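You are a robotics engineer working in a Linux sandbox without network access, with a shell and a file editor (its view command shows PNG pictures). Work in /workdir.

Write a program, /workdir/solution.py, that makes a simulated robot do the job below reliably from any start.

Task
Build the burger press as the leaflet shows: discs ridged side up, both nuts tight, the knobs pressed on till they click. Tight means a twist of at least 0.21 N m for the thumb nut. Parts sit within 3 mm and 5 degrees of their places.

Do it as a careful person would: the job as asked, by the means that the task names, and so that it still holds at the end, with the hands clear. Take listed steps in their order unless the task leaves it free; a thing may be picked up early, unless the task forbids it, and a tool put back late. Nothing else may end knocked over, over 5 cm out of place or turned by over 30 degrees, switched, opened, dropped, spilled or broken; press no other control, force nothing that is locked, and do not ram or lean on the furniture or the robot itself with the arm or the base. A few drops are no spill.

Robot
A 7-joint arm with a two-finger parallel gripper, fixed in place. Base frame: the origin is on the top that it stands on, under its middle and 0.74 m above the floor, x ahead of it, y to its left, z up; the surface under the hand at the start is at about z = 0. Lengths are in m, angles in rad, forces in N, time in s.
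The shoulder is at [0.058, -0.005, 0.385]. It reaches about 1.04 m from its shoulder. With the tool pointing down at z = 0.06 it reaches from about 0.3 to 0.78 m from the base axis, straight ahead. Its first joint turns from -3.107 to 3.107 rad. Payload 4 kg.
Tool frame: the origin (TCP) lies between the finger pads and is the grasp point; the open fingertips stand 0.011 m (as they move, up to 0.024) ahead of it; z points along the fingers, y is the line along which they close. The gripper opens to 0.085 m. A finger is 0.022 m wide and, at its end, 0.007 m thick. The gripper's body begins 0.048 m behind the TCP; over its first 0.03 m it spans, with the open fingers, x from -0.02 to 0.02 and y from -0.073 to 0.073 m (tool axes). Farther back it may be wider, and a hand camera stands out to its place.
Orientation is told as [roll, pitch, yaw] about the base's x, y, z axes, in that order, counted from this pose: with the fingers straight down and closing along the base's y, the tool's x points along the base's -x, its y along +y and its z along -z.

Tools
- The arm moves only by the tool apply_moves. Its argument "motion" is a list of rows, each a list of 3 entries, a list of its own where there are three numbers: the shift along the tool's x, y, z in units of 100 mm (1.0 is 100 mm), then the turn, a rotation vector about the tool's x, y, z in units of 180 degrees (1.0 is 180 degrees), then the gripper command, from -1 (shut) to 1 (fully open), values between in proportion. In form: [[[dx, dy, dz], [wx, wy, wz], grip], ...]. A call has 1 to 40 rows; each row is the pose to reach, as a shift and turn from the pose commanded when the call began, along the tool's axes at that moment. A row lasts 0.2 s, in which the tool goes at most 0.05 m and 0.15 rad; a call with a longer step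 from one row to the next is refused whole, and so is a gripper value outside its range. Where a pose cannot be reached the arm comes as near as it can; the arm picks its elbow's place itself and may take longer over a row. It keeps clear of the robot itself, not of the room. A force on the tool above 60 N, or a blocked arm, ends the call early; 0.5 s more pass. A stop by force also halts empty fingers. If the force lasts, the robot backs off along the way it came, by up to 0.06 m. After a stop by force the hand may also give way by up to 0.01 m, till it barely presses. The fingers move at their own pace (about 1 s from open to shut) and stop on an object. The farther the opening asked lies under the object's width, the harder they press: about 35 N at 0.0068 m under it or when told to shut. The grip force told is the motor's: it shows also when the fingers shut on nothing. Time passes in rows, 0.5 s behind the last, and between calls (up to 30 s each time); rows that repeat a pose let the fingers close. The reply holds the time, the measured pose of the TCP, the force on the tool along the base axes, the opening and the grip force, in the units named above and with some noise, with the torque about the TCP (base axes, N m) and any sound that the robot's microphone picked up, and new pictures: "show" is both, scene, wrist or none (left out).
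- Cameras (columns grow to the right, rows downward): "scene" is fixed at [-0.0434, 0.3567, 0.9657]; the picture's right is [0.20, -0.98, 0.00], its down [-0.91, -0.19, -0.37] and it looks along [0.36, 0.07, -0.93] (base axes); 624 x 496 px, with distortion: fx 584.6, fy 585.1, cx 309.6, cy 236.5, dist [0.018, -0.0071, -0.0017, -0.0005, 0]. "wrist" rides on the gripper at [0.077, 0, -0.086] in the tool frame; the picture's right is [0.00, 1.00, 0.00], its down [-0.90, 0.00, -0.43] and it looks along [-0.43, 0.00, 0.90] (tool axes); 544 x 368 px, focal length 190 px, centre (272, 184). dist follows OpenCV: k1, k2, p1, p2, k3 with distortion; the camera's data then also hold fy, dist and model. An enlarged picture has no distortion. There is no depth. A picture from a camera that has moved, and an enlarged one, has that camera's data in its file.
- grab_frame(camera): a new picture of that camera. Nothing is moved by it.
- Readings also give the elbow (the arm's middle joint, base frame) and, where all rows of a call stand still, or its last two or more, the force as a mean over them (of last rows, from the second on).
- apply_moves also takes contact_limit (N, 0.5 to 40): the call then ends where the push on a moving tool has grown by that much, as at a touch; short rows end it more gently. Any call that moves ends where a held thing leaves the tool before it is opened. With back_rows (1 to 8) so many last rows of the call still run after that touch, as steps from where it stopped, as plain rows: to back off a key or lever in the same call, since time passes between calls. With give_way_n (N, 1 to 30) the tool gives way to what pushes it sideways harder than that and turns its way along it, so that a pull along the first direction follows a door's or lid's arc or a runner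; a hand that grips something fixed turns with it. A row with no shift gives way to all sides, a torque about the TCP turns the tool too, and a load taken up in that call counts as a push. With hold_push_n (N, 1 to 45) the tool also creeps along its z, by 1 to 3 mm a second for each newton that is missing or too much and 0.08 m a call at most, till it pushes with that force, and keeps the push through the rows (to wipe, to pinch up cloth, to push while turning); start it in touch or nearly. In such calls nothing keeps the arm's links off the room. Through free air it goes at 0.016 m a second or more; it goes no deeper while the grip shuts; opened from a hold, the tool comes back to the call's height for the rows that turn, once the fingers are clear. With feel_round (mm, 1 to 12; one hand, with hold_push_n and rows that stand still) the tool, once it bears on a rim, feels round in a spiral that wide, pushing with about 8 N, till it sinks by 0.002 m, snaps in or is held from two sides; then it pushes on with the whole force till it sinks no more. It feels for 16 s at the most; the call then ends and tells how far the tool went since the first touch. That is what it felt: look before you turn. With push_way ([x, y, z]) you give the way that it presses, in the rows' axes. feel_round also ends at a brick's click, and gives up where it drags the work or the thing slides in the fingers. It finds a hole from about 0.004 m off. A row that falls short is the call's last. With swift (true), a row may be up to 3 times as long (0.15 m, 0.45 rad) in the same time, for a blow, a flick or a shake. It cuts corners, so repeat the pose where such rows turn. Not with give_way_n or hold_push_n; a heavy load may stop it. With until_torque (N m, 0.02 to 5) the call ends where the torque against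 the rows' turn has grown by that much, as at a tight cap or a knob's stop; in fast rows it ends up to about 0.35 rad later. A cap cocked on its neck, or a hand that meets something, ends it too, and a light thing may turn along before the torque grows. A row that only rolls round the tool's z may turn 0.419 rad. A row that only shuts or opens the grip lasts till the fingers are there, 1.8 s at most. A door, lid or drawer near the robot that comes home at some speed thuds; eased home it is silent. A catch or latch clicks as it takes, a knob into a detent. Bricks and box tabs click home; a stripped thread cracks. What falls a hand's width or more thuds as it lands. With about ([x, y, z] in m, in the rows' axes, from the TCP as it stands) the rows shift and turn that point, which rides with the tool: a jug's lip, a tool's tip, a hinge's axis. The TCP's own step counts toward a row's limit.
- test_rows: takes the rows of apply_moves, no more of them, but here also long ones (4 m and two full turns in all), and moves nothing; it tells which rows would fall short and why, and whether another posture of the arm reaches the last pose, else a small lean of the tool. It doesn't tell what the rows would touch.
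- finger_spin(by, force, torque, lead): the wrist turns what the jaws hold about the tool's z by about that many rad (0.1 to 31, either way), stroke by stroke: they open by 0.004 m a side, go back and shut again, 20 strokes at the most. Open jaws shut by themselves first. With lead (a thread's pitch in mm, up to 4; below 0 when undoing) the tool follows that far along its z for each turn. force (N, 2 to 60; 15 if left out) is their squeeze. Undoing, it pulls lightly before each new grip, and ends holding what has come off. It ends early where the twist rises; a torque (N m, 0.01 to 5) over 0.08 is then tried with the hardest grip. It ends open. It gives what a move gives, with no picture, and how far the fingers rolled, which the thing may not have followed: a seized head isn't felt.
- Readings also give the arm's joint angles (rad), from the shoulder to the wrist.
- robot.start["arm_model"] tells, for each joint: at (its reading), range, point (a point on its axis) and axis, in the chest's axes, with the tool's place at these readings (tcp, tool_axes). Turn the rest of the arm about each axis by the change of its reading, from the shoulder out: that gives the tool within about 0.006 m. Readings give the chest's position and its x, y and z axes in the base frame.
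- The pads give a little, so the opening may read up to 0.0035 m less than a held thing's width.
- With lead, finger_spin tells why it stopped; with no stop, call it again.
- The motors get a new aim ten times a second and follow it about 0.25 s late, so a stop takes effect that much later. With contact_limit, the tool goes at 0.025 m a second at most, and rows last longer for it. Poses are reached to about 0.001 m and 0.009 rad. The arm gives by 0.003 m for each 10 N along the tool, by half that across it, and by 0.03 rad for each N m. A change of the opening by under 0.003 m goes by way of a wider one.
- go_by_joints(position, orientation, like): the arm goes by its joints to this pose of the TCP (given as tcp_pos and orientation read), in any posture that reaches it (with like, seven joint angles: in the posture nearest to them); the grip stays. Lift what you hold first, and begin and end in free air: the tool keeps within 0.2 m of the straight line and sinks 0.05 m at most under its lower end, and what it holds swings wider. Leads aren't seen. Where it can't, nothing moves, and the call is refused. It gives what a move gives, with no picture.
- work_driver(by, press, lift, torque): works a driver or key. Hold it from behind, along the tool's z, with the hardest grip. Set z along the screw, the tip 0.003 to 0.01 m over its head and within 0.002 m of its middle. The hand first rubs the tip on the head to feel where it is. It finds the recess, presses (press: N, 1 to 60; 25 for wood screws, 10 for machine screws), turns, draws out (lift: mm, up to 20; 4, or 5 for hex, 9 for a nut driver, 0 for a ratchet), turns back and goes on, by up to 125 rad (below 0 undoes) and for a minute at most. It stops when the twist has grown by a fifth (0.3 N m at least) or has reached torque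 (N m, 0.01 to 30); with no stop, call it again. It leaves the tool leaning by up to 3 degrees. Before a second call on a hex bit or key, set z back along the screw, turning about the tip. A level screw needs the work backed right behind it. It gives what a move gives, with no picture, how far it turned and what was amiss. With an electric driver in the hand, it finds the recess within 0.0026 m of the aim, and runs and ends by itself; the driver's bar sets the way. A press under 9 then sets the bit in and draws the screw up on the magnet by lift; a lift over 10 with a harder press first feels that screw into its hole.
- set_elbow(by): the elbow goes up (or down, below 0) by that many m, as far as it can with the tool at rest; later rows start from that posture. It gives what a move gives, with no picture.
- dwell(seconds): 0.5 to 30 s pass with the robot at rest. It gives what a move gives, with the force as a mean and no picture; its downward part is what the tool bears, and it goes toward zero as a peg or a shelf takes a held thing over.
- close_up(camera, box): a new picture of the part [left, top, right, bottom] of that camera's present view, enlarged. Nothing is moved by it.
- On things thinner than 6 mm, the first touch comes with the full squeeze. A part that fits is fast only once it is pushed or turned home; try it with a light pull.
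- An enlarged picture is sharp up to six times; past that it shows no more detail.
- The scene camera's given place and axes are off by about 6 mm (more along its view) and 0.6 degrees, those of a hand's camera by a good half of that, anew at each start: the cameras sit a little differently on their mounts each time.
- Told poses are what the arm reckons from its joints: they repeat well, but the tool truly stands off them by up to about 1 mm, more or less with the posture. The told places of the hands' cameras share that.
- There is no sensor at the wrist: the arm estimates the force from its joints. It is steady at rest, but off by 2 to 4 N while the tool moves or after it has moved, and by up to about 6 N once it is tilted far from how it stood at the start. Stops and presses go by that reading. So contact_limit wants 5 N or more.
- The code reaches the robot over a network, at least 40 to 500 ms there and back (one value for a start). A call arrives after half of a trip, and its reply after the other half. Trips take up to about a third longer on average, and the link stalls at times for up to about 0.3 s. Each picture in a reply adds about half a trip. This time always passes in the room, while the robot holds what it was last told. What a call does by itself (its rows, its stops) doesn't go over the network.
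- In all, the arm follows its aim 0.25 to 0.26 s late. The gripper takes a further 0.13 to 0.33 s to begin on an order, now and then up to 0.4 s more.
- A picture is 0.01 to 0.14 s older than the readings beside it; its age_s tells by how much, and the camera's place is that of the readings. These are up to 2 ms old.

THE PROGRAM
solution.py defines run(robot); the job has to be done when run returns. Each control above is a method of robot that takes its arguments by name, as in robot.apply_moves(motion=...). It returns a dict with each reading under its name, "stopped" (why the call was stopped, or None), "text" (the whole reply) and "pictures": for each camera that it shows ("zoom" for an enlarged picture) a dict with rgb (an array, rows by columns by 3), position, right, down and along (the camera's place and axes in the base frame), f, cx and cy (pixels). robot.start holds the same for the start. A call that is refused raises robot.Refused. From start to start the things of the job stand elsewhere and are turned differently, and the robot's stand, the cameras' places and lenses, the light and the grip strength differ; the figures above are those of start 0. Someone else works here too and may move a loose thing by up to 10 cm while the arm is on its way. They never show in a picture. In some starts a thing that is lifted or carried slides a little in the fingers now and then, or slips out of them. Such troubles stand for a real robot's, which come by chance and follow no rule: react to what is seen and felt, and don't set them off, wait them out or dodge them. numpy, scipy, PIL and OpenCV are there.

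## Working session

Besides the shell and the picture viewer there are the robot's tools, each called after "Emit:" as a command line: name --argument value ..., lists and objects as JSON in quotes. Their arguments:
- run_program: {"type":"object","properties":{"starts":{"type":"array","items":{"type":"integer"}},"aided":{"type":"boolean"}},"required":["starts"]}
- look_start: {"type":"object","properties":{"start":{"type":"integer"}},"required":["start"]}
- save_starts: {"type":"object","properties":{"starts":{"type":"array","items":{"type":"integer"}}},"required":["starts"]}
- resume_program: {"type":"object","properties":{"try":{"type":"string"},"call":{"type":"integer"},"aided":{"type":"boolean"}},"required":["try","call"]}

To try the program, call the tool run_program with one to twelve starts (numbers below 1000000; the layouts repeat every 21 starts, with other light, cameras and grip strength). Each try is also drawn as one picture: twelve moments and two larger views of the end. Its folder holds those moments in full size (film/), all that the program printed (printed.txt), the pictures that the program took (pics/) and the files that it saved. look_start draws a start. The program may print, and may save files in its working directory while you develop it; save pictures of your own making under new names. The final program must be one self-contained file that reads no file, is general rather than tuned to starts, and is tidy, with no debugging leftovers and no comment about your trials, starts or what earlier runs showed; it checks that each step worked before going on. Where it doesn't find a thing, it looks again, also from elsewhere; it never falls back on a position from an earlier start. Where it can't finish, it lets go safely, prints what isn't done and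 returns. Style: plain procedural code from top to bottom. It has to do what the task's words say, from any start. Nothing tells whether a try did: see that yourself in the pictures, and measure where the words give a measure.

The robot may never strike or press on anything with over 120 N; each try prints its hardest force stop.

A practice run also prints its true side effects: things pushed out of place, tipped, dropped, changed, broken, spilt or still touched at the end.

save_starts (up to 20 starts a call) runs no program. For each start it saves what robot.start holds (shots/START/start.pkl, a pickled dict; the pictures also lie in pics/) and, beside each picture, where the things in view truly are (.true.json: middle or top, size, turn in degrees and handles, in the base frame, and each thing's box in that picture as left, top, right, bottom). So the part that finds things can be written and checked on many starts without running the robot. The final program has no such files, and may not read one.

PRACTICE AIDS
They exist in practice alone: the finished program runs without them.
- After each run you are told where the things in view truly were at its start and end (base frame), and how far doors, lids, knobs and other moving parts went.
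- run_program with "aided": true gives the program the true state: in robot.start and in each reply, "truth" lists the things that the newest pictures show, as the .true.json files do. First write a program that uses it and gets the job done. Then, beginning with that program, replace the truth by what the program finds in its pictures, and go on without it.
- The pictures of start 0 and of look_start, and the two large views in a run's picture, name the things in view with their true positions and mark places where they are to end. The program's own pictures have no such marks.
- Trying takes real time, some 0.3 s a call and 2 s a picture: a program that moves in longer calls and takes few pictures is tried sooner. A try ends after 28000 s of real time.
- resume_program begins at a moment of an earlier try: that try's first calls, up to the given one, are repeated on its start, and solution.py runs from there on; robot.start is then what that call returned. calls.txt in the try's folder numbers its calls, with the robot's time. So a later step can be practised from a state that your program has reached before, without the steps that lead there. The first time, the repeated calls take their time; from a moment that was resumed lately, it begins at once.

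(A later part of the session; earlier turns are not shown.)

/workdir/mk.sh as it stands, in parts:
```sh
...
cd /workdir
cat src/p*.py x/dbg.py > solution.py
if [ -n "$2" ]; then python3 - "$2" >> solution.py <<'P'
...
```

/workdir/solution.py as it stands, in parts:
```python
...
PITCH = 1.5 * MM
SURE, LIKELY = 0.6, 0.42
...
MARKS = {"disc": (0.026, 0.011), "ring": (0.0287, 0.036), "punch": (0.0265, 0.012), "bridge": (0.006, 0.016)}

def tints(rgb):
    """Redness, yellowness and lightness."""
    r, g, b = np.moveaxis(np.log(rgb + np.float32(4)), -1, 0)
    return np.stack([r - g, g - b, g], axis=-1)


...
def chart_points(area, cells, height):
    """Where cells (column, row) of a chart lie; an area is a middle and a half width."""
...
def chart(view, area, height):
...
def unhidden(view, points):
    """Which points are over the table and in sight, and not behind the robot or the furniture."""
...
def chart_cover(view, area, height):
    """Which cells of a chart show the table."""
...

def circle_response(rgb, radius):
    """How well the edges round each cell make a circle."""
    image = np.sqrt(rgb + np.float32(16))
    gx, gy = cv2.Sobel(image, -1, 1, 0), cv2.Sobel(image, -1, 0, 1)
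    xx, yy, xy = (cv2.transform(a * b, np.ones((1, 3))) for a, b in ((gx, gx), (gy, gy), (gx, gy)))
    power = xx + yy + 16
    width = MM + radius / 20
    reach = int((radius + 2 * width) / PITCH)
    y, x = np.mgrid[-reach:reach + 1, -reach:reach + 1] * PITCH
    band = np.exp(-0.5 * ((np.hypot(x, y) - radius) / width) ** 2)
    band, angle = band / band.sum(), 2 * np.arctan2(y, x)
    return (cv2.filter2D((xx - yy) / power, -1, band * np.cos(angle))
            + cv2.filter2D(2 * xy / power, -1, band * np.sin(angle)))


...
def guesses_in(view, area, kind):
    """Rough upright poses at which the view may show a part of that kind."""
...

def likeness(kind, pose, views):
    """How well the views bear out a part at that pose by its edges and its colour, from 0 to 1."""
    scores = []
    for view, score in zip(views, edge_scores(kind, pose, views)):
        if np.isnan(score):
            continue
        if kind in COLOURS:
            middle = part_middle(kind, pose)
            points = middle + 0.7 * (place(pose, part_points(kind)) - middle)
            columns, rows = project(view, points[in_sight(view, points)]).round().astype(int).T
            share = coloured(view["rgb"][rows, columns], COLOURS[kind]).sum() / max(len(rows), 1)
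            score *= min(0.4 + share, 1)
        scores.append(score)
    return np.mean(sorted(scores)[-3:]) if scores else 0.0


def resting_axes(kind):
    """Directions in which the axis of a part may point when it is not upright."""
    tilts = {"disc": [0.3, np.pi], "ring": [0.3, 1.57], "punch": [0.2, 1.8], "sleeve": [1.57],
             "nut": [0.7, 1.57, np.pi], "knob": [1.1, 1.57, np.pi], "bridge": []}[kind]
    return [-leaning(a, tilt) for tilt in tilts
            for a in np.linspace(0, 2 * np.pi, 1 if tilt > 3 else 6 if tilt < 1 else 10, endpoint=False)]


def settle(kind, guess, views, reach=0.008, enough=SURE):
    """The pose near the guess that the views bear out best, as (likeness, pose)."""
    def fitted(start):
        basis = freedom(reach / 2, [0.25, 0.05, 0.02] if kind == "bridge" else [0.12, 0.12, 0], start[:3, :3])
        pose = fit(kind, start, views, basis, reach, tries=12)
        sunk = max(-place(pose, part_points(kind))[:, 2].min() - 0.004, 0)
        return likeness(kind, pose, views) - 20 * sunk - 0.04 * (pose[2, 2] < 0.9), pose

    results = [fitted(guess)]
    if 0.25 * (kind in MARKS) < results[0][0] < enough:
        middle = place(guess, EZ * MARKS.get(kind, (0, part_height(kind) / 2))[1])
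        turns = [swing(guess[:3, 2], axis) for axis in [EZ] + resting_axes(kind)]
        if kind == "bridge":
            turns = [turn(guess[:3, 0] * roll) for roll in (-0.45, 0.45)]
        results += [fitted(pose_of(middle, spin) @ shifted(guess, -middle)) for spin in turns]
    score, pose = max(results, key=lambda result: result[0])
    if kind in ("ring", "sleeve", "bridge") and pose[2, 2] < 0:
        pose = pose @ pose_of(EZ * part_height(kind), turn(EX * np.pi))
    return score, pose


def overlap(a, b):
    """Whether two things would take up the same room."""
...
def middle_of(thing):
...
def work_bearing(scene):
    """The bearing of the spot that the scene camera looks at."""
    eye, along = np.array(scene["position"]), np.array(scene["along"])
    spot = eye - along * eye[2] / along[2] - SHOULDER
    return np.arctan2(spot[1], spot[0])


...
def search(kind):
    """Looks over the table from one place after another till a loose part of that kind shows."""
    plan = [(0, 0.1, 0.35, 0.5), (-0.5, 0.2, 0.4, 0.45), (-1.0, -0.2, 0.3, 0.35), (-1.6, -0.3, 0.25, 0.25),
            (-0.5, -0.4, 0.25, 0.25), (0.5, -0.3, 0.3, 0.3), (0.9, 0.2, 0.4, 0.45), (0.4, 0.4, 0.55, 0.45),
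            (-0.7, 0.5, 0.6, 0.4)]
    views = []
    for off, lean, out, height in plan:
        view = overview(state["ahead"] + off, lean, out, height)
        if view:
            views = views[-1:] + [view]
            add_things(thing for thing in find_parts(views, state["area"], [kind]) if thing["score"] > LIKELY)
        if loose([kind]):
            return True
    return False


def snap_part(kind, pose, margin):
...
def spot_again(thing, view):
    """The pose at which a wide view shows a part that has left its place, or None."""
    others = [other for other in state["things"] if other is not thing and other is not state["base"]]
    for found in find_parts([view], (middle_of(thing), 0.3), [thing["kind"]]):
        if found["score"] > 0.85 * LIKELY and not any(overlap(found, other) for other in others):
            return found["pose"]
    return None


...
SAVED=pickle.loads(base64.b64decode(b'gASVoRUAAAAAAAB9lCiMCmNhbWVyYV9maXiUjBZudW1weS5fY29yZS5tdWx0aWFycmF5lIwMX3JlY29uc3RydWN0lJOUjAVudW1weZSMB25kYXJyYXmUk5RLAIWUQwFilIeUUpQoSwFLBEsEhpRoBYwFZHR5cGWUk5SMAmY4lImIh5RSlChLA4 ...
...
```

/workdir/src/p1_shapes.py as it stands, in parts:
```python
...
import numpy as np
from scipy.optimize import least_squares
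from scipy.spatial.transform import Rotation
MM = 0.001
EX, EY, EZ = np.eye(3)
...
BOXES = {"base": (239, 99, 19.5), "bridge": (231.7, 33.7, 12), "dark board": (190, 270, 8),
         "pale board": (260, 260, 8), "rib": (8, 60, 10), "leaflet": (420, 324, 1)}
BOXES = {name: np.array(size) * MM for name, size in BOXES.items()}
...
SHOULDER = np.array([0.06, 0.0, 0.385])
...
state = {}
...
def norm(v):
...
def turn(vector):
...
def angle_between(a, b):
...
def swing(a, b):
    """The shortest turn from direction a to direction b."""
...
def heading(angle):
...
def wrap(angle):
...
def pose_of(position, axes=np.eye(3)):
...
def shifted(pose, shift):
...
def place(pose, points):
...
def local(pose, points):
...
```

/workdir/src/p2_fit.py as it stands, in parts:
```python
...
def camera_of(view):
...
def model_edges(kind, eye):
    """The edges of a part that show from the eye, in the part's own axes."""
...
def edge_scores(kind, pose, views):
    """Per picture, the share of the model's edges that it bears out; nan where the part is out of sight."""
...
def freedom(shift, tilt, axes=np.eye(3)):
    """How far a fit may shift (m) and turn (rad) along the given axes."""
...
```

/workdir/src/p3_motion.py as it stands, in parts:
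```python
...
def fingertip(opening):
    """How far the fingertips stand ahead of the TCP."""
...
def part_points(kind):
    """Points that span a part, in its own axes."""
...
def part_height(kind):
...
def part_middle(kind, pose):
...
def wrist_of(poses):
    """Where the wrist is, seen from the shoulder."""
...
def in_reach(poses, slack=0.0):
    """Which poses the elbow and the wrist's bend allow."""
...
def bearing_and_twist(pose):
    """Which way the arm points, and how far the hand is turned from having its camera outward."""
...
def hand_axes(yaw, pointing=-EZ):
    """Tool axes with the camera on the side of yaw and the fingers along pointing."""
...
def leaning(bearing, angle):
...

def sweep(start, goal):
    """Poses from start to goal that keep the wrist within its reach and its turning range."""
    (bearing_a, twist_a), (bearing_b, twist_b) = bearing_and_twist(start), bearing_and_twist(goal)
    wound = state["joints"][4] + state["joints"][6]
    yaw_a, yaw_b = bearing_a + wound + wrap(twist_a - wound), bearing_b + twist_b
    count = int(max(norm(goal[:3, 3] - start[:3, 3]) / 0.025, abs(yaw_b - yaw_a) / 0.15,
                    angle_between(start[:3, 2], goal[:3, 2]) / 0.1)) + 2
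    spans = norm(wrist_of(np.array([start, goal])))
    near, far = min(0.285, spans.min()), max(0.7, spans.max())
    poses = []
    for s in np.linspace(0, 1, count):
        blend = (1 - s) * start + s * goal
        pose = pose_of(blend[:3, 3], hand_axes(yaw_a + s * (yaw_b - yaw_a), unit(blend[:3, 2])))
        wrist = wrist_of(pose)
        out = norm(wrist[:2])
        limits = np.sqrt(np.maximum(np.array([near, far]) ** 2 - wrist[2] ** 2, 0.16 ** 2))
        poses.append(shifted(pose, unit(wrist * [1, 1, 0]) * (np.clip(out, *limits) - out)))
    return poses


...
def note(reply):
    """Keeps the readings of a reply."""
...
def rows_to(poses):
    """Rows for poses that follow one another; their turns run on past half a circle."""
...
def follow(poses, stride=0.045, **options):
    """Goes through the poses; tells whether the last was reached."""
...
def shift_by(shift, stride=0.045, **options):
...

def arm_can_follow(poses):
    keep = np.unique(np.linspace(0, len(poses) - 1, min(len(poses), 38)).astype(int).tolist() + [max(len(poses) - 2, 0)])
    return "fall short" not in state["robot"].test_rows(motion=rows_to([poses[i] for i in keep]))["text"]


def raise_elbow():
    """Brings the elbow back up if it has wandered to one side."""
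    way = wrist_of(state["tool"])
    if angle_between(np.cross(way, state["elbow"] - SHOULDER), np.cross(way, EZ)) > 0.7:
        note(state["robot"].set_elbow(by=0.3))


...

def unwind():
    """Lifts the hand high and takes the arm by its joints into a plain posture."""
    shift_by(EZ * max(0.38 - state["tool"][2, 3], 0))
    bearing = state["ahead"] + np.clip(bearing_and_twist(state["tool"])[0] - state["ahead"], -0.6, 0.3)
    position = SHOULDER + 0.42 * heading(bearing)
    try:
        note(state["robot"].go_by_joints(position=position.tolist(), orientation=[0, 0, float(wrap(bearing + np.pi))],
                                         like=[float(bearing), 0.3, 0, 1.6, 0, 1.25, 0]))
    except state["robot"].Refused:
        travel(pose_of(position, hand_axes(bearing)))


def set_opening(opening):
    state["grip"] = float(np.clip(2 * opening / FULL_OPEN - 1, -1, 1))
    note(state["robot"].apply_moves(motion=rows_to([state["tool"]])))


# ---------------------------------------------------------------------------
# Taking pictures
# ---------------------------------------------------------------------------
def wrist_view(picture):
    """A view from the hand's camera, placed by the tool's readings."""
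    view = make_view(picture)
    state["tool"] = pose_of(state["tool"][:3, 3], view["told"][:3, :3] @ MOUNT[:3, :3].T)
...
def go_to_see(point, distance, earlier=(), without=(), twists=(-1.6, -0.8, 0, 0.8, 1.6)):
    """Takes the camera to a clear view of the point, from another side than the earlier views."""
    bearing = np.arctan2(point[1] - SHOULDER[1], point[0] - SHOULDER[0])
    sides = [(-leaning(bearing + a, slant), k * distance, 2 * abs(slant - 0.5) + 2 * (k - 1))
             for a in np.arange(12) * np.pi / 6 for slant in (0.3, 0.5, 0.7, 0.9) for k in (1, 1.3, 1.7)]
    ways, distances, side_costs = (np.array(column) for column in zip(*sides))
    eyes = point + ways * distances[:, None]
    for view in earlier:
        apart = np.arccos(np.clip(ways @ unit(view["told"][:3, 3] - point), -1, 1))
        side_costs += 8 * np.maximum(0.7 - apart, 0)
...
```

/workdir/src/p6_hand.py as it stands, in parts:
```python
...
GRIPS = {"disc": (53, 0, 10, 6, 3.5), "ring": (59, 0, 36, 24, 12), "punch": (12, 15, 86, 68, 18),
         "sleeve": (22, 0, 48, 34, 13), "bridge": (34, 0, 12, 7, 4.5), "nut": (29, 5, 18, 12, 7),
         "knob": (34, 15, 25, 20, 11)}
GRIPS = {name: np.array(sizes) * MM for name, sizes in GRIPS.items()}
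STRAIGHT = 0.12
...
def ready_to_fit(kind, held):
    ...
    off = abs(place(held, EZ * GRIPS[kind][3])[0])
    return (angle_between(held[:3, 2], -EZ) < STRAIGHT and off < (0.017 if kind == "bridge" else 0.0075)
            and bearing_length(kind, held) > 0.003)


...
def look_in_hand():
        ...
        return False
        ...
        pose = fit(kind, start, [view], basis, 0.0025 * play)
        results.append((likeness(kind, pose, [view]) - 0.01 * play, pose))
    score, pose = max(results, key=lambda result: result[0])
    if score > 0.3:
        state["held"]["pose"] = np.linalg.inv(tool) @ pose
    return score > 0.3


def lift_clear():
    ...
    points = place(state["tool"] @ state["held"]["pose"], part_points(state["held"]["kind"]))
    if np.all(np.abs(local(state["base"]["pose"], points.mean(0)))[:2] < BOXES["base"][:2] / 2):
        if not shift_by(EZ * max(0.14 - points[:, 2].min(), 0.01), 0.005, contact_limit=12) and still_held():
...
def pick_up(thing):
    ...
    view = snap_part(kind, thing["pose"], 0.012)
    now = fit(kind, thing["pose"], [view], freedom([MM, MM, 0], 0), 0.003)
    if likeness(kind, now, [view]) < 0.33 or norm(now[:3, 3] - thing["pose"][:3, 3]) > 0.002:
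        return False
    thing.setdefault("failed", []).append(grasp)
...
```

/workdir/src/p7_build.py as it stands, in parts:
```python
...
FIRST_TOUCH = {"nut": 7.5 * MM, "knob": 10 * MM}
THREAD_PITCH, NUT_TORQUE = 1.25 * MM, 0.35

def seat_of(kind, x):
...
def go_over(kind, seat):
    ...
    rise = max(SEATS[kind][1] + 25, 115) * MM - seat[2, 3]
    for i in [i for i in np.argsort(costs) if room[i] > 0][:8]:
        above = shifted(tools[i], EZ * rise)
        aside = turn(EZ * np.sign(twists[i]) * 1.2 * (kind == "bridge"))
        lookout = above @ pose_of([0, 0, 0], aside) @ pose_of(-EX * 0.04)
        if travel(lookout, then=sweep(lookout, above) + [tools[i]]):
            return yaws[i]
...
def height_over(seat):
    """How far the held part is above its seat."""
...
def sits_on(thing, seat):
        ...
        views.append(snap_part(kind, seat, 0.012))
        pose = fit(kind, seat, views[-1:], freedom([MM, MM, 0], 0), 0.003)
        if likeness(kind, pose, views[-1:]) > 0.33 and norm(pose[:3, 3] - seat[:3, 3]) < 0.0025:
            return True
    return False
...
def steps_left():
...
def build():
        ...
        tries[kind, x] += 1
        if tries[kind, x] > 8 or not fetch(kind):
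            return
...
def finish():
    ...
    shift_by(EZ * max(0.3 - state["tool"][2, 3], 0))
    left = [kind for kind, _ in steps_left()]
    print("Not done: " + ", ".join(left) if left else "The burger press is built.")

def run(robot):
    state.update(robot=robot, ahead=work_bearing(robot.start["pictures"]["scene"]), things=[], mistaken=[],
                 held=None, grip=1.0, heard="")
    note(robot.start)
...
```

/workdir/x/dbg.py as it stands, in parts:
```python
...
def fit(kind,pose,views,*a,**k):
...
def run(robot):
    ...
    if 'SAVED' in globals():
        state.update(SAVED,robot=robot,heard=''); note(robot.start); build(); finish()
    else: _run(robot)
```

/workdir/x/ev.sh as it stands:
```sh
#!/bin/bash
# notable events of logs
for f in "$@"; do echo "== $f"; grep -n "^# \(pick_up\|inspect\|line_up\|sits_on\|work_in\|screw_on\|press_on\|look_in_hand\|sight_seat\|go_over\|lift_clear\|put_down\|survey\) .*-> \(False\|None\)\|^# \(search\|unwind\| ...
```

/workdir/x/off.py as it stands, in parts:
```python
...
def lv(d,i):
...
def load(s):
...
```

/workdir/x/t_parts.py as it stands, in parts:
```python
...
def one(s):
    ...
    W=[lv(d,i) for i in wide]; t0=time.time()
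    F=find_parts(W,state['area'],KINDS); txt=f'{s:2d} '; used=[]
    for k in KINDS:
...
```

View /workdir/v/a.jpg

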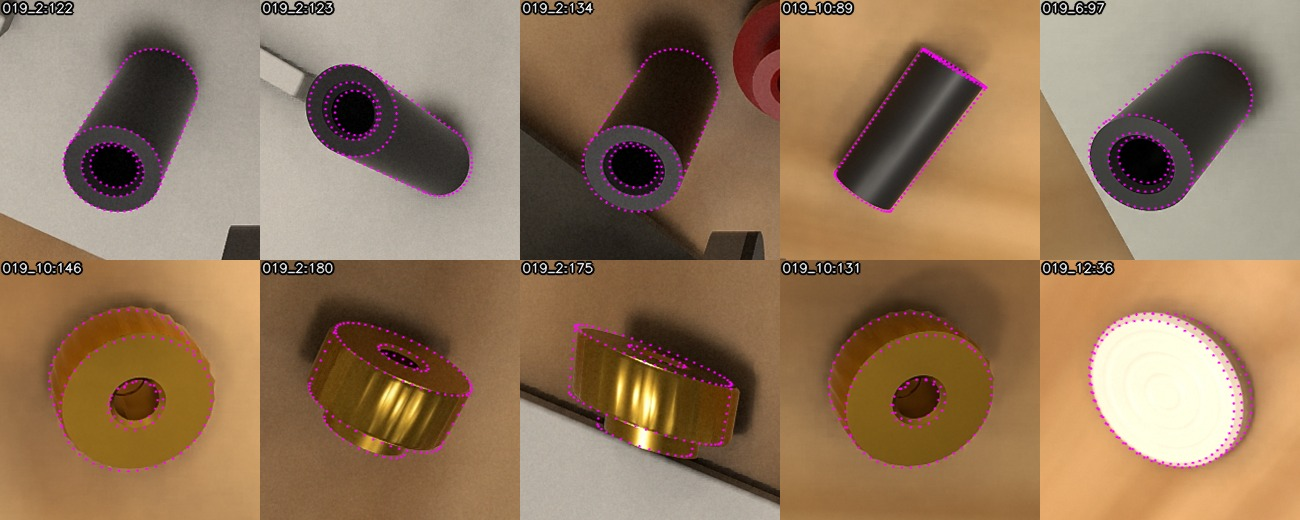

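```bash
cd /workdir && cat > x/sub.py <<'EOF'
import glob,re
def sub(a,b):
    hits=[p for p in sorted(glob.glob('src/p*.py'))+['x/dbg.py'] if a in open(p).read()]
    assert len(hits)==1 and open(hits[0]).read().count(a)==1,(hits,a)
    s=open(hits[0]).read(); open(hits[0],'w').write(s.replace(a,b))
def redef(name,text):
    for p in sorted(glob.glob('src/p*.py')):
        s=open(p).read(); m=re.search(r'^def '+name+r'\(.*?(?=^\S|\Z)',s,re.S|re.M) and re.search(r'^def '+name+r'\(.*?\n(?=\n\n|\Z)',s,re.S|re.M)
        if m: open(p,'w').write(s[:m.start()]+text.strip('\n')+'\n'+s[m.end():]); return
    raise KeyError(name)
EOF
python3 - <<'EOF'
exec(open('x/sub.py').read())
# ---- motion
redef('arm_can_follow','''
def arm_can_follow(poses):
    keep = np.unique(np.linspace(0, len(poses) - 1, min(len(poses), 38)).astype(int).tolist() + [max(len(poses) - 2, 0)])
    try:
        return "fall short" not in state["robot"].test_rows(motion=rows_to([poses[i] for i in keep]))["text"]
    except state["robot"].Refused:
        return False
''')
s=open('src/p3_motion.py').read()
a=s.index('def unwind'); b=s.index('def set_opening'); open('src/p3_motion.py','w').write(s[:a]+s[b:])
redef('raise_elbow','''
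def unwind():
    """Lifts the hand high and takes the arm by its joints into a plain posture."""
    shift_by(EZ * max(0.38 - state["tool"][2, 3], 0))
    bearing = float(state["ahead"] + np.clip(bearing_and_twist(state["tool"])[0] - state["ahead"], -0.6, 0.3))
    for out, twist in product((0.42, 0.32, 0.52), (0, -1.5, 1.5)):
        try:
            note(state["robot"].go_by_joints(position=(SHOULDER + out * heading(bearing)).tolist(),
                                             orientation=[0, 0, float(wrap(bearing + twist + np.pi))],
                                             like=[bearing, 0.3, 0, 1.6, 0, 1.25, twist]))
            return
        except state["robot"].Refused:
            continue


def ease_arm():
    """Undoes a wrist that has turned over, and lifts an elbow that has wandered to one side."""
    way = wrist_of(state["tool"])
    if angle_between(np.cross(way, state["elbow"] - SHOULDER), np.cross(way, EZ)) > 0.7:
        note(state["robot"].set_elbow(by=0.3))
    if abs(state["joints"][4]) > 2.2:
        unwind()
''')
sub('    raise_elbow()\n','    ease_arm()\n')
sub('''def sweep(start, goal):''','''def bearing_of(point):
    return np.arctan2(point[1] - SHOULDER[1], point[0] - SHOULDER[0])


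def least_lean(point, step):
    """The least outward lean of the fingers, in whole steps, with which the TCP reaches the point."""
    bearing = bearing_of(point)
    for lean in sorted(step * np.arange(-12, 13), key=abs):
        if abs(lean) < 0.4 and in_reach(pose_of(point, hand_axes(bearing, leaning(bearing, lean))), 0.01):
            return lean
    return 0.0


def sweep(start, goal):''')
sub('''    bearing = np.arctan2(point[1] - SHOULDER[1], point[0] - SHOULDER[0])
    sides''','''    bearing = bearing_of(point)
    sides''')
sub('''    spot = eye - along * eye[2] / along[2] - SHOULDER
    return np.arctan2(spot[1], spot[0])
''','''    return bearing_of(eye - along * eye[2] / along[2])
''')
# ---- find
redef('circle_response','''
def edge_field(rgb):
    """For each cell, the cosine and sine of twice its gradient's angle, fading where there is no edge."""
    image = np.sqrt(rgb + np.float32(16))
    gx, gy = cv2.Sobel(image, -1, 1, 0), cv2.Sobel(image, -1, 0, 1)
    xx, yy, xy = (cv2.transform(a * b, np.ones((1, 3))) for a, b in ((gx, gx), (gy, gy), (gx, gy)))
    return np.array([xx - yy, 2 * xy]) / (xx + yy + 16)


def circle_response(rgb, radius):
    """How well the edges round each cell make a circle."""
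    width = MM + radius / 20
    reach = int((radius + 2 * width) / PITCH)
    y, x = np.mgrid[-reach:reach + 1, -reach:reach + 1] * PITCH
    band = np.exp(-0.5 * ((np.hypot(x, y) - radius) / width) ** 2)
    angle = 2 * np.arctan2(y, x)
    return sum(cv2.filter2D(field, -1, wave * band / band.sum())
               for field, wave in zip(edge_field(rgb), (np.cos(angle), np.sin(angle))))
''')
sub('''def likeness(kind, pose, views):''','''def lying_guesses(view, area, kind):
    """Rough poses at which the view's edges match the outline of such a part on its side."""
    eye, tile, reach = camera_of(view)[:3, 3], 64, 56
    lying = pose_of([0, 0, 0], turn(EY * LYING[kind])) @ pose_of(-EZ * part_height(kind) / 2)
    height = 0.004 - place(lying, part_points(kind))[:, 2].min()
    cover = chart_cover(view, area, height)
    fields = [cv2.GaussianBlur(field, (0, 0), 1) for field in edge_field(chart(view, area, height)) * cover]
    windows = sliding_window_view(np.pad(fields, [(0, 0)] + [(reach, reach + tile)] * 2), (tile, tile), (1, 2))
    found = []
    for left, top in product(range(0, len(cover), tile), repeat=2):
        if cover[top:top + tile, left:left + tile].mean() < 0.15:
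            continue
        middle = chart_points(area, [left + tile // 2, top + tile // 2], height)
        for yaw in np.arange(0, 2 * np.pi if kind == "punch" else np.pi, np.pi / 18):
            pose = pose_of(middle, turn(EZ * yaw)) @ lying
            edges = model_edges(kind, local(pose, eye))[::2]
            rays = place(pose, [edges[:, :3], edges[:, :3] + 1e-4 * edges[:, 3:]]) - eye
            cells, onward = (eye + rays * (height - eye[2]) / rays[..., 2:] - middle)[..., :2] / PITCH
            angle = 2 * np.arctan2(*(onward - cells).T[::-1])
            columns, rows = (np.clip(cells, -reach, reach).round().astype(int) + reach + [left, top]).T
            response = -np.tensordot(np.float32([np.cos(angle), np.sin(angle)]), windows[:, rows, columns], 2)
            _, score, _, cell = cv2.minMaxLoc(response / len(edges))
            found.append((score, shifted(pose, np.append(np.array(cell) - tile // 2, 0) * PITCH)))
    guesses = []
    for _, pose in sorted(found, key=lambda guess: -guess[0])[:60]:
        if sum(norm(part_middle(kind, pose) - part_middle(kind, other)) < 0.03 for other in guesses) < 2:
            guesses.append(pose)
    return guesses[:6]


def raised_guesses(view, kind, guesses):
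    """The guesses that may show a part lying on the press, moved up along the line of sight."""
    eye, raised = camera_of(view)[:3, 3], []
    for guess, rise in product(guesses, (0.016, 0.04, 0.076)):
        ray = eye - part_middle(kind, guess)
        raised.append(shifted(guess, ray * rise / ray[2]))
    return [pose for pose in raised if over_base(part_middle(kind, pose))]


def over_base(point):
    return np.all(np.abs(local(state["base"]["pose"], point))[:2] < BOXES["base"][:2] / 2)


def likeness(kind, pose, views):''')
sub('from scipy.optimize','from numpy.lib.stride_tricks import sliding_window_view\nfrom scipy.optimize')
sub('''

def tints(rgb):''','''# How far from upright a part's axis is when it has fallen over
LYING = {"disc": 1.57, "ring": 1.57, "punch": 1.82, "sleeve": 1.57}


def tints(rgb):''')
redef('find_parts','''
def find_parts(views, area, kinds, fallen=False):
    """The parts of those kinds that the views show, the surest first; with fallen, in odd poses too."""
    found = []
    for kind in kinds:
        tried = []
        guesses = [guess for view in views for guess in guesses_in(view, area, kind)]
        if fallen:
            lying = lying_guesses(views[-1], area, kind) if kind in LYING else []
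            guesses += lying + raised_guesses(views[-1], kind, guesses_in(views[-1], area, kind) + lying)
        for guess in guesses:
            if any(norm((guess - other)[:3, 3]) + 0.05 * norm((guess - other)[:3, 2]) < near for other, near in tried):
                continue
            showing = [view for view in views if unhidden(view, part_middle(kind, guess)[None])[0]]
            score, pose = settle(kind, guess, showing)
            tried.append((guess, 0.02 if score > SURE else 0.005))
            found.append({"kind": kind, "pose": pose, "score": score * (0.85 if len(showing) == 1 else 1)})
    kept = []
    for thing in sorted(found, key=lambda thing: -thing["score"]):
        if thing["score"] > 0.3 and not any(overlap(thing, other) for other in kept):
            kept.append(thing)
    return kept
''')
sub('"punch": [0.2, 1.8]','"punch": [0.2, 1.82]')
sub('''        middle = place(guess, EZ * MARKS.get(kind, (0, part_height(kind) / 2))[1])
''','''        middle = place(guess, EZ * (MARKS[kind][1] if kind in MARKS and guess[2, 2] > 0.9 else part_height(kind) / 2))
''')
sub('find_parts(views, state["area"], [kind])','find_parts(views, state["area"], [kind], True)')
sub('(middle_of(thing), 0.3), [thing["kind"]])','(middle_of(thing), 0.24), [thing["kind"]], True)')
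redef('inspect','''
def nudged(kind, pose, view):
    """The pose, shifted by no more than the arm's own error to where the view shows the part."""
    seen = fit(kind, pose, [view], freedom([MM, MM, 0], 0), 0.003)
    return seen if norm(seen[:3, 3] - pose[:3, 3]) < 0.0025 else pose


def inspect(thing):
    """Measures a loose part from two sides; tells whether it was found."""
    kind, taken, good = thing["kind"], [], []
    for _ in range(6):
        if not go_to_see(middle_of(thing), 0.28 if kind in ("bridge", "punch") else 0.23, taken[-3:], [thing]):
            unwind()
            continue
        view = snap_part(kind, thing["pose"], 0.025)
        taken.append(view)
        pose = settle(kind, thing["pose"], good + [view])[1]
        if likeness(kind, nudged(kind, pose, view), [view]) < LIKELY or is_another(thing, pose):
            moved = spot_again(thing, snap_part(kind, thing["pose"], 0.13))
            if moved is None:
                continue
            good, view = [], snap_part(kind, moved, 0.025)
            pose = settle(kind, moved, [view])[1]
        good = [other for other in good + [view] if likeness(kind, nudged(kind, pose, other), [other]) > LIKELY]
        if good:
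            thing["pose"] = pose
        if len(good) > 1:
            return True
    return False
''')
redef('spot_again','''
def is_another(thing, pose):
    """Whether some other known part is at this pose."""
    others = [other for other in state["things"] if other is not thing and other is not state["base"]]
    return any(overlap({"kind": thing["kind"], "pose": pose}, other) for other in others
               if "step" not in other or GRIPS[other["kind"]][0] > 0.05 > GRIPS[thing["kind"]][0] or True)


def spot_again(thing, view):
    """The pose at which a wide view shows a part that has left its place, or None."""
    for found in find_parts([view], (middle_of(thing), 0.24), [thing["kind"]], True):
        if found["score"] > 0.85 * LIKELY and not is_another(thing, found["pose"]):
            return found["pose"]
    return None
''')
redef('is_another','''
def is_another(thing, pose):
    """Whether some other known part takes up the room that the thing would need at this pose."""
    others = [other for other in state["things"] if other is not thing and other is not state["base"]]
    return any(overlap({"kind": thing["kind"], "pose": pose}, other) for other in others)
''')
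# ---- hand
sub('''    now = fit(kind, thing["pose"], [view], freedom([MM, MM, 0], 0), 0.003)
    if likeness(kind, now, [view]) < 0.33 or norm(now[:3, 3] - thing["pose"][:3, 3]) > 0.002:
''','''    if not edge_scores(kind, nudged(kind, thing["pose"], view), [view])[0] > 0.38:
''')
sub('''        results.append((likeness(kind, pose, [view]) - 0.01 * play, pose))''','''        results.append((np.nan_to_num(edge_scores(kind, pose, [view])[0]) - 0.01 * play, pose))''')
sub('''    if score > 0.3:
        state["held"]["pose"] = np.linalg.inv(tool) @ pose
    return score > 0.3''','''    if score > 0.36:
        state["held"]["pose"] = np.linalg.inv(tool) @ pose
    return score > 0.36''')
sub('''    return (angle_between(held[:3, 2], -EZ) < STRAIGHT and''','''    upright = EZ @ hand_axes(0, leaning(0, state["lean"]))
    return (angle_between(held[:3, 2], upright) < STRAIGHT and''')
sub('''np.all(np.abs(local(state["base"]["pose"], points.mean(0)))[:2] < BOXES["base"][:2] / 2):''','''over_base(points.mean(0)):''')
# ---- build
sub('''    for i in [i for i in np.argsort(costs) if room[i] > 0][:8]:
        above = shifted(tools[i], EZ * rise)
        aside = turn(EZ * np.sign(twists[i]) * 1.2 * (kind == "bridge"))
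        lookout = above @ pose_of([0, 0, 0], aside) @ pose_of(-EX * 0.04)
''','''    for i in [i for i in np.argsort(costs) if room[i] > 0 and in_reach(tools[i], 0.015)][:8]:
        above = shifted(tools[i], EZ * rise)
        aside = turn(EZ * np.sign(twists[i]) * 1.2 * (kind == "bridge"))
        lookout = above @ pose_of([0, 0, 0], aside) @ pose_of(-EX * 0.04)
        if not in_reach(lookout, 0.01):
            lean = leaning(bearing_of(lookout[:3, 3]), least_lean(lookout[:3, 3], 0.03))
            lookout[:3, :3] = swing(lookout[:3, 2], lean) @ lookout[:3, :3]
''')
redef('screw_on','''
def spin_nut(seat, height, force, torque):
    """Centres the fingers on the nut and spins it; returns its new height and whether it would turn no more."""
    width, knurl = GRIPS["nut"][:2]
    tips = seat[:3, 3] + EZ * (height + knurl)
    way = leaning(bearing_of(tips), least_lean(tips + EZ * fingertip(width), 0.02))
    yaw = np.arctan2(state["tool"][1, 0], state["tool"][0, 0])
    follow([pose_of(tips + (EZ + way) * 0.0065 - way * fingertip(width), hand_axes(yaw, way))])
    state["held"]["pose"] = np.linalg.inv(state["tool"]) @ shifted(seat, EZ * height)
    angle = float(min(2 * np.pi * (height + 0.0005) / THREAD_PITCH, 15))
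    reply = note(state["robot"].finger_spin(by=angle, force=force, torque=torque, lead=THREAD_PITCH / MM))
    rolled = reply.get("fingers rolled", 0)
    expected = shifted(seat, EZ * max(height - rolled * THREAD_PITCH / (2 * np.pi), 0))
    seen = fit("nut", expected, [snap_part("nut", expected, 0.012)], freedom([0.0002, 0.0002, 0.002], 0), 0.004)
    return max(seen[2, 3] - seat[2, 3], 0), "rose to the torque" in str(reply["stopped"]) and rolled < 1


def screw_on(seat):
    """Spins the nut down, draws it up with the hardest grip and tries its twist; tells whether it is down."""
    height = height_over(seat)
    set_opening(GRIPS["nut"][0] + 0.01)
    for _ in range(5):
        height, _ = spin_nut(seat, height, 15, NUT_TORQUE)
        if height < 0.0013:
            break
    if height > 0.003:
        return False
    stops = 0
    for torque in [NUT_TORQUE] * 3 + [LEAST_TORQUE] * 5:
        height, stopped = spin_nut(seat, height, 60, torque)
        stops += stopped
        if stops == 2:
            return True
    state["doubts"].append("a nut is down, but its twist could not be felt")
    return True
''')
sub('THREAD_PITCH, NUT_TORQUE = 1.25 * MM, 0.35','THREAD_PITCH, NUT_TORQUE, LEAST_TORQUE = 1.25 * MM, 0.35, 0.26')
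sub('''        pose = fit(kind, seat, views[-1:], freedom([MM, MM, 0], 0), 0.003)
        if likeness(kind, pose, views[-1:]) > 0.33 and norm(pose[:3, 3] - seat[:3, 3]) < 0.0025:
''','''        if edge_scores(kind, nudged(kind, seat, views[-1]), views[-1:])[0] > 0.38:
''')
sub('''        if tries[kind, x] > 8 or''','''        grip = GRIPS[kind][3] + fingertip(GRIPS[kind][0]) - GRIPS[kind][4]
        state["lean"] = least_lean(place(seat_of(kind, x), EZ * grip), np.radians(10))
        if tries[kind, x] > 8 or''')
sub('''    left = [kind for kind, _ in steps_left()]
''','''    left = [kind for kind, _ in steps_left()] + state["doubts"]
''')
sub('held=None, grip=1.0, heard="")','doubts=[], held=None, grip=1.0, heard="")')
sub("state.update(SAVED,robot=robot,heard='');","state.update(SAVED,robot=robot,heard='',doubts=[]);")
EOF
./mk.sh x/none.py; cat > x/t_lying.py <<'EOF'
exec(open('x/off.py').read())
d='runs/019_start1'
f=sorted(glob.glob(d+'/state_*.pkl'),key=lambda f:int(f.split('_')[-1][:-4]))[-1]; print(f)
state.update(pickle.load(open(f,'rb')))
state['things']=[t for t in state['things'] if t['kind']!='punch' or 'step' in t]
th=dict(kind='punch',pose=pose_of([.4487,-.035,0]))
for i in (79,81,83,85,87,89,90,91):
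    v=lv(d,i); t=time.time()
    r=find_parts([v],(middle_of(th),.24) if i<89 else state['area'],['punch'],True)
    print(i,round(time.time()-t,1),[(round(x['score'],2),middle_of(x).round(3).tolist(),round(x['pose'][2,2],2),is_another(th,x['pose'])) for x in r][:4])
EOF
export OMP_NUM_THREADS=1 OPENBLAS_NUM_THREADS=1; python3 x/t_lying.py | sed 's/np.float64//g'
```

```text
built
runs/019_start1/state_248.pkl
79 4.9 [((0.5), [0.42, -0.069, 0.075], (1.0), True), ((0.38), [0.436, -0.074, 0.093], (1.0), True), ((0.38), [0.339, -0.034, 0.022], (-0.24), False), ((0.37), [0.384, -0.057, 0.021], (-0.33), True)]
81 4.4 [((0.51), [0.427, -0.077, 0.075], (1.0), True), ((0.36), [0.438, -0.115, 0.022], (-0.36), True)]
83 2.9 [((0.54), [0.425, -0.07, 0.084], (1.0), True), ((0.35), [0.493, 0.013, 0.066], (-0.17), False), ((0.35), [0.334, -0.035, 0.022], (-0.23), False), ((0.32), [0.466, -0.064, 0.024], (-0.38), True)]
85 4.8 [((0.52), [0.421, -0.069, 0.076], (1.0), True), ((0.47), [0.334, -0.03, 0.016], (-0.24), False), ((0.41), [0.437, -0.073, 0.094], (1.0), True), ((0.36), [0.45, 0.029, 0.038], (-0.27), True)]
87 4.6 [((0.5), [0.335, -0.03, 0.017], (-0.24), False), ((0.48), [0.421, -0.077, 0.074], (1.0), True), ((0.41), [0.481, 0.011, 0.087], (0.98), True), ((0.39), [0.475, 0.008, 0.02], (-0.2), True)]
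89 5.8 [((0.56), [0.43, -0.062, 0.13], (1.0), True), ((0.54), [0.471, -0.001, 0.101], (1.0), False), ((0.52), [0.425, -0.073, 0.072], (1.0), True), ((0.36), [0.423, 0.099, 0.023], (-0.26), False)]
90 6.7 [((0.56), [0.423, -0.063, 0.06], (1.0), True), ((0.46), [0.432, -0.094, 0.138], (0.96), False), ((0.37), [0.334, -0.031, 0.017], (-0.24), False), ((0.37), [0.469, -0.015, 0.097], (0.96), False)]
91 5.3 [((0.44), [0.421, -0.076, 0.095], (0.99), True), ((0.41), [0.334, -0.031, 0.018], (-0.25), False), ((0.4), [0.43, -0.062, 0.072], (1.0), True), ((0.33), [0.453, -0.02, 0.021], (-0.25), True)]
```

```bash
cd /workdir && ls && wc -l src/*.py x/dbg.py && cat mk.sh
```

```text
__pycache__
mk.sh
mont.py
pics
runs
shots
solution.py
src
start0
survey.py
survey.txt
v
x
  105 src/p1_shapes.py
  198 src/p2_fit.py
  373 src/p3_motion.py
  351 src/p4_find.py
  166 src/p5_look.py
  265 src/p6_hand.py
  256 src/p7_build.py
   67 x/dbg.py
 1781 total
#!/bin/bash
# mk.sh driver.py [statefile]
cd /workdir
cat src/p*.py x/dbg.py > solution.py
if [ -n "$2" ]; then python3 - "$2" >> solution.py <<'P'
import sys,base64
print("import base64\nSAVED=pickle.loads(base64.b64decode(%r))"%base64.b64encode(open(sys.argv[1],'rb').read()))
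P
fi
cat $1 >> solution.py
python3 -m py_compile solution.py && echo built
```

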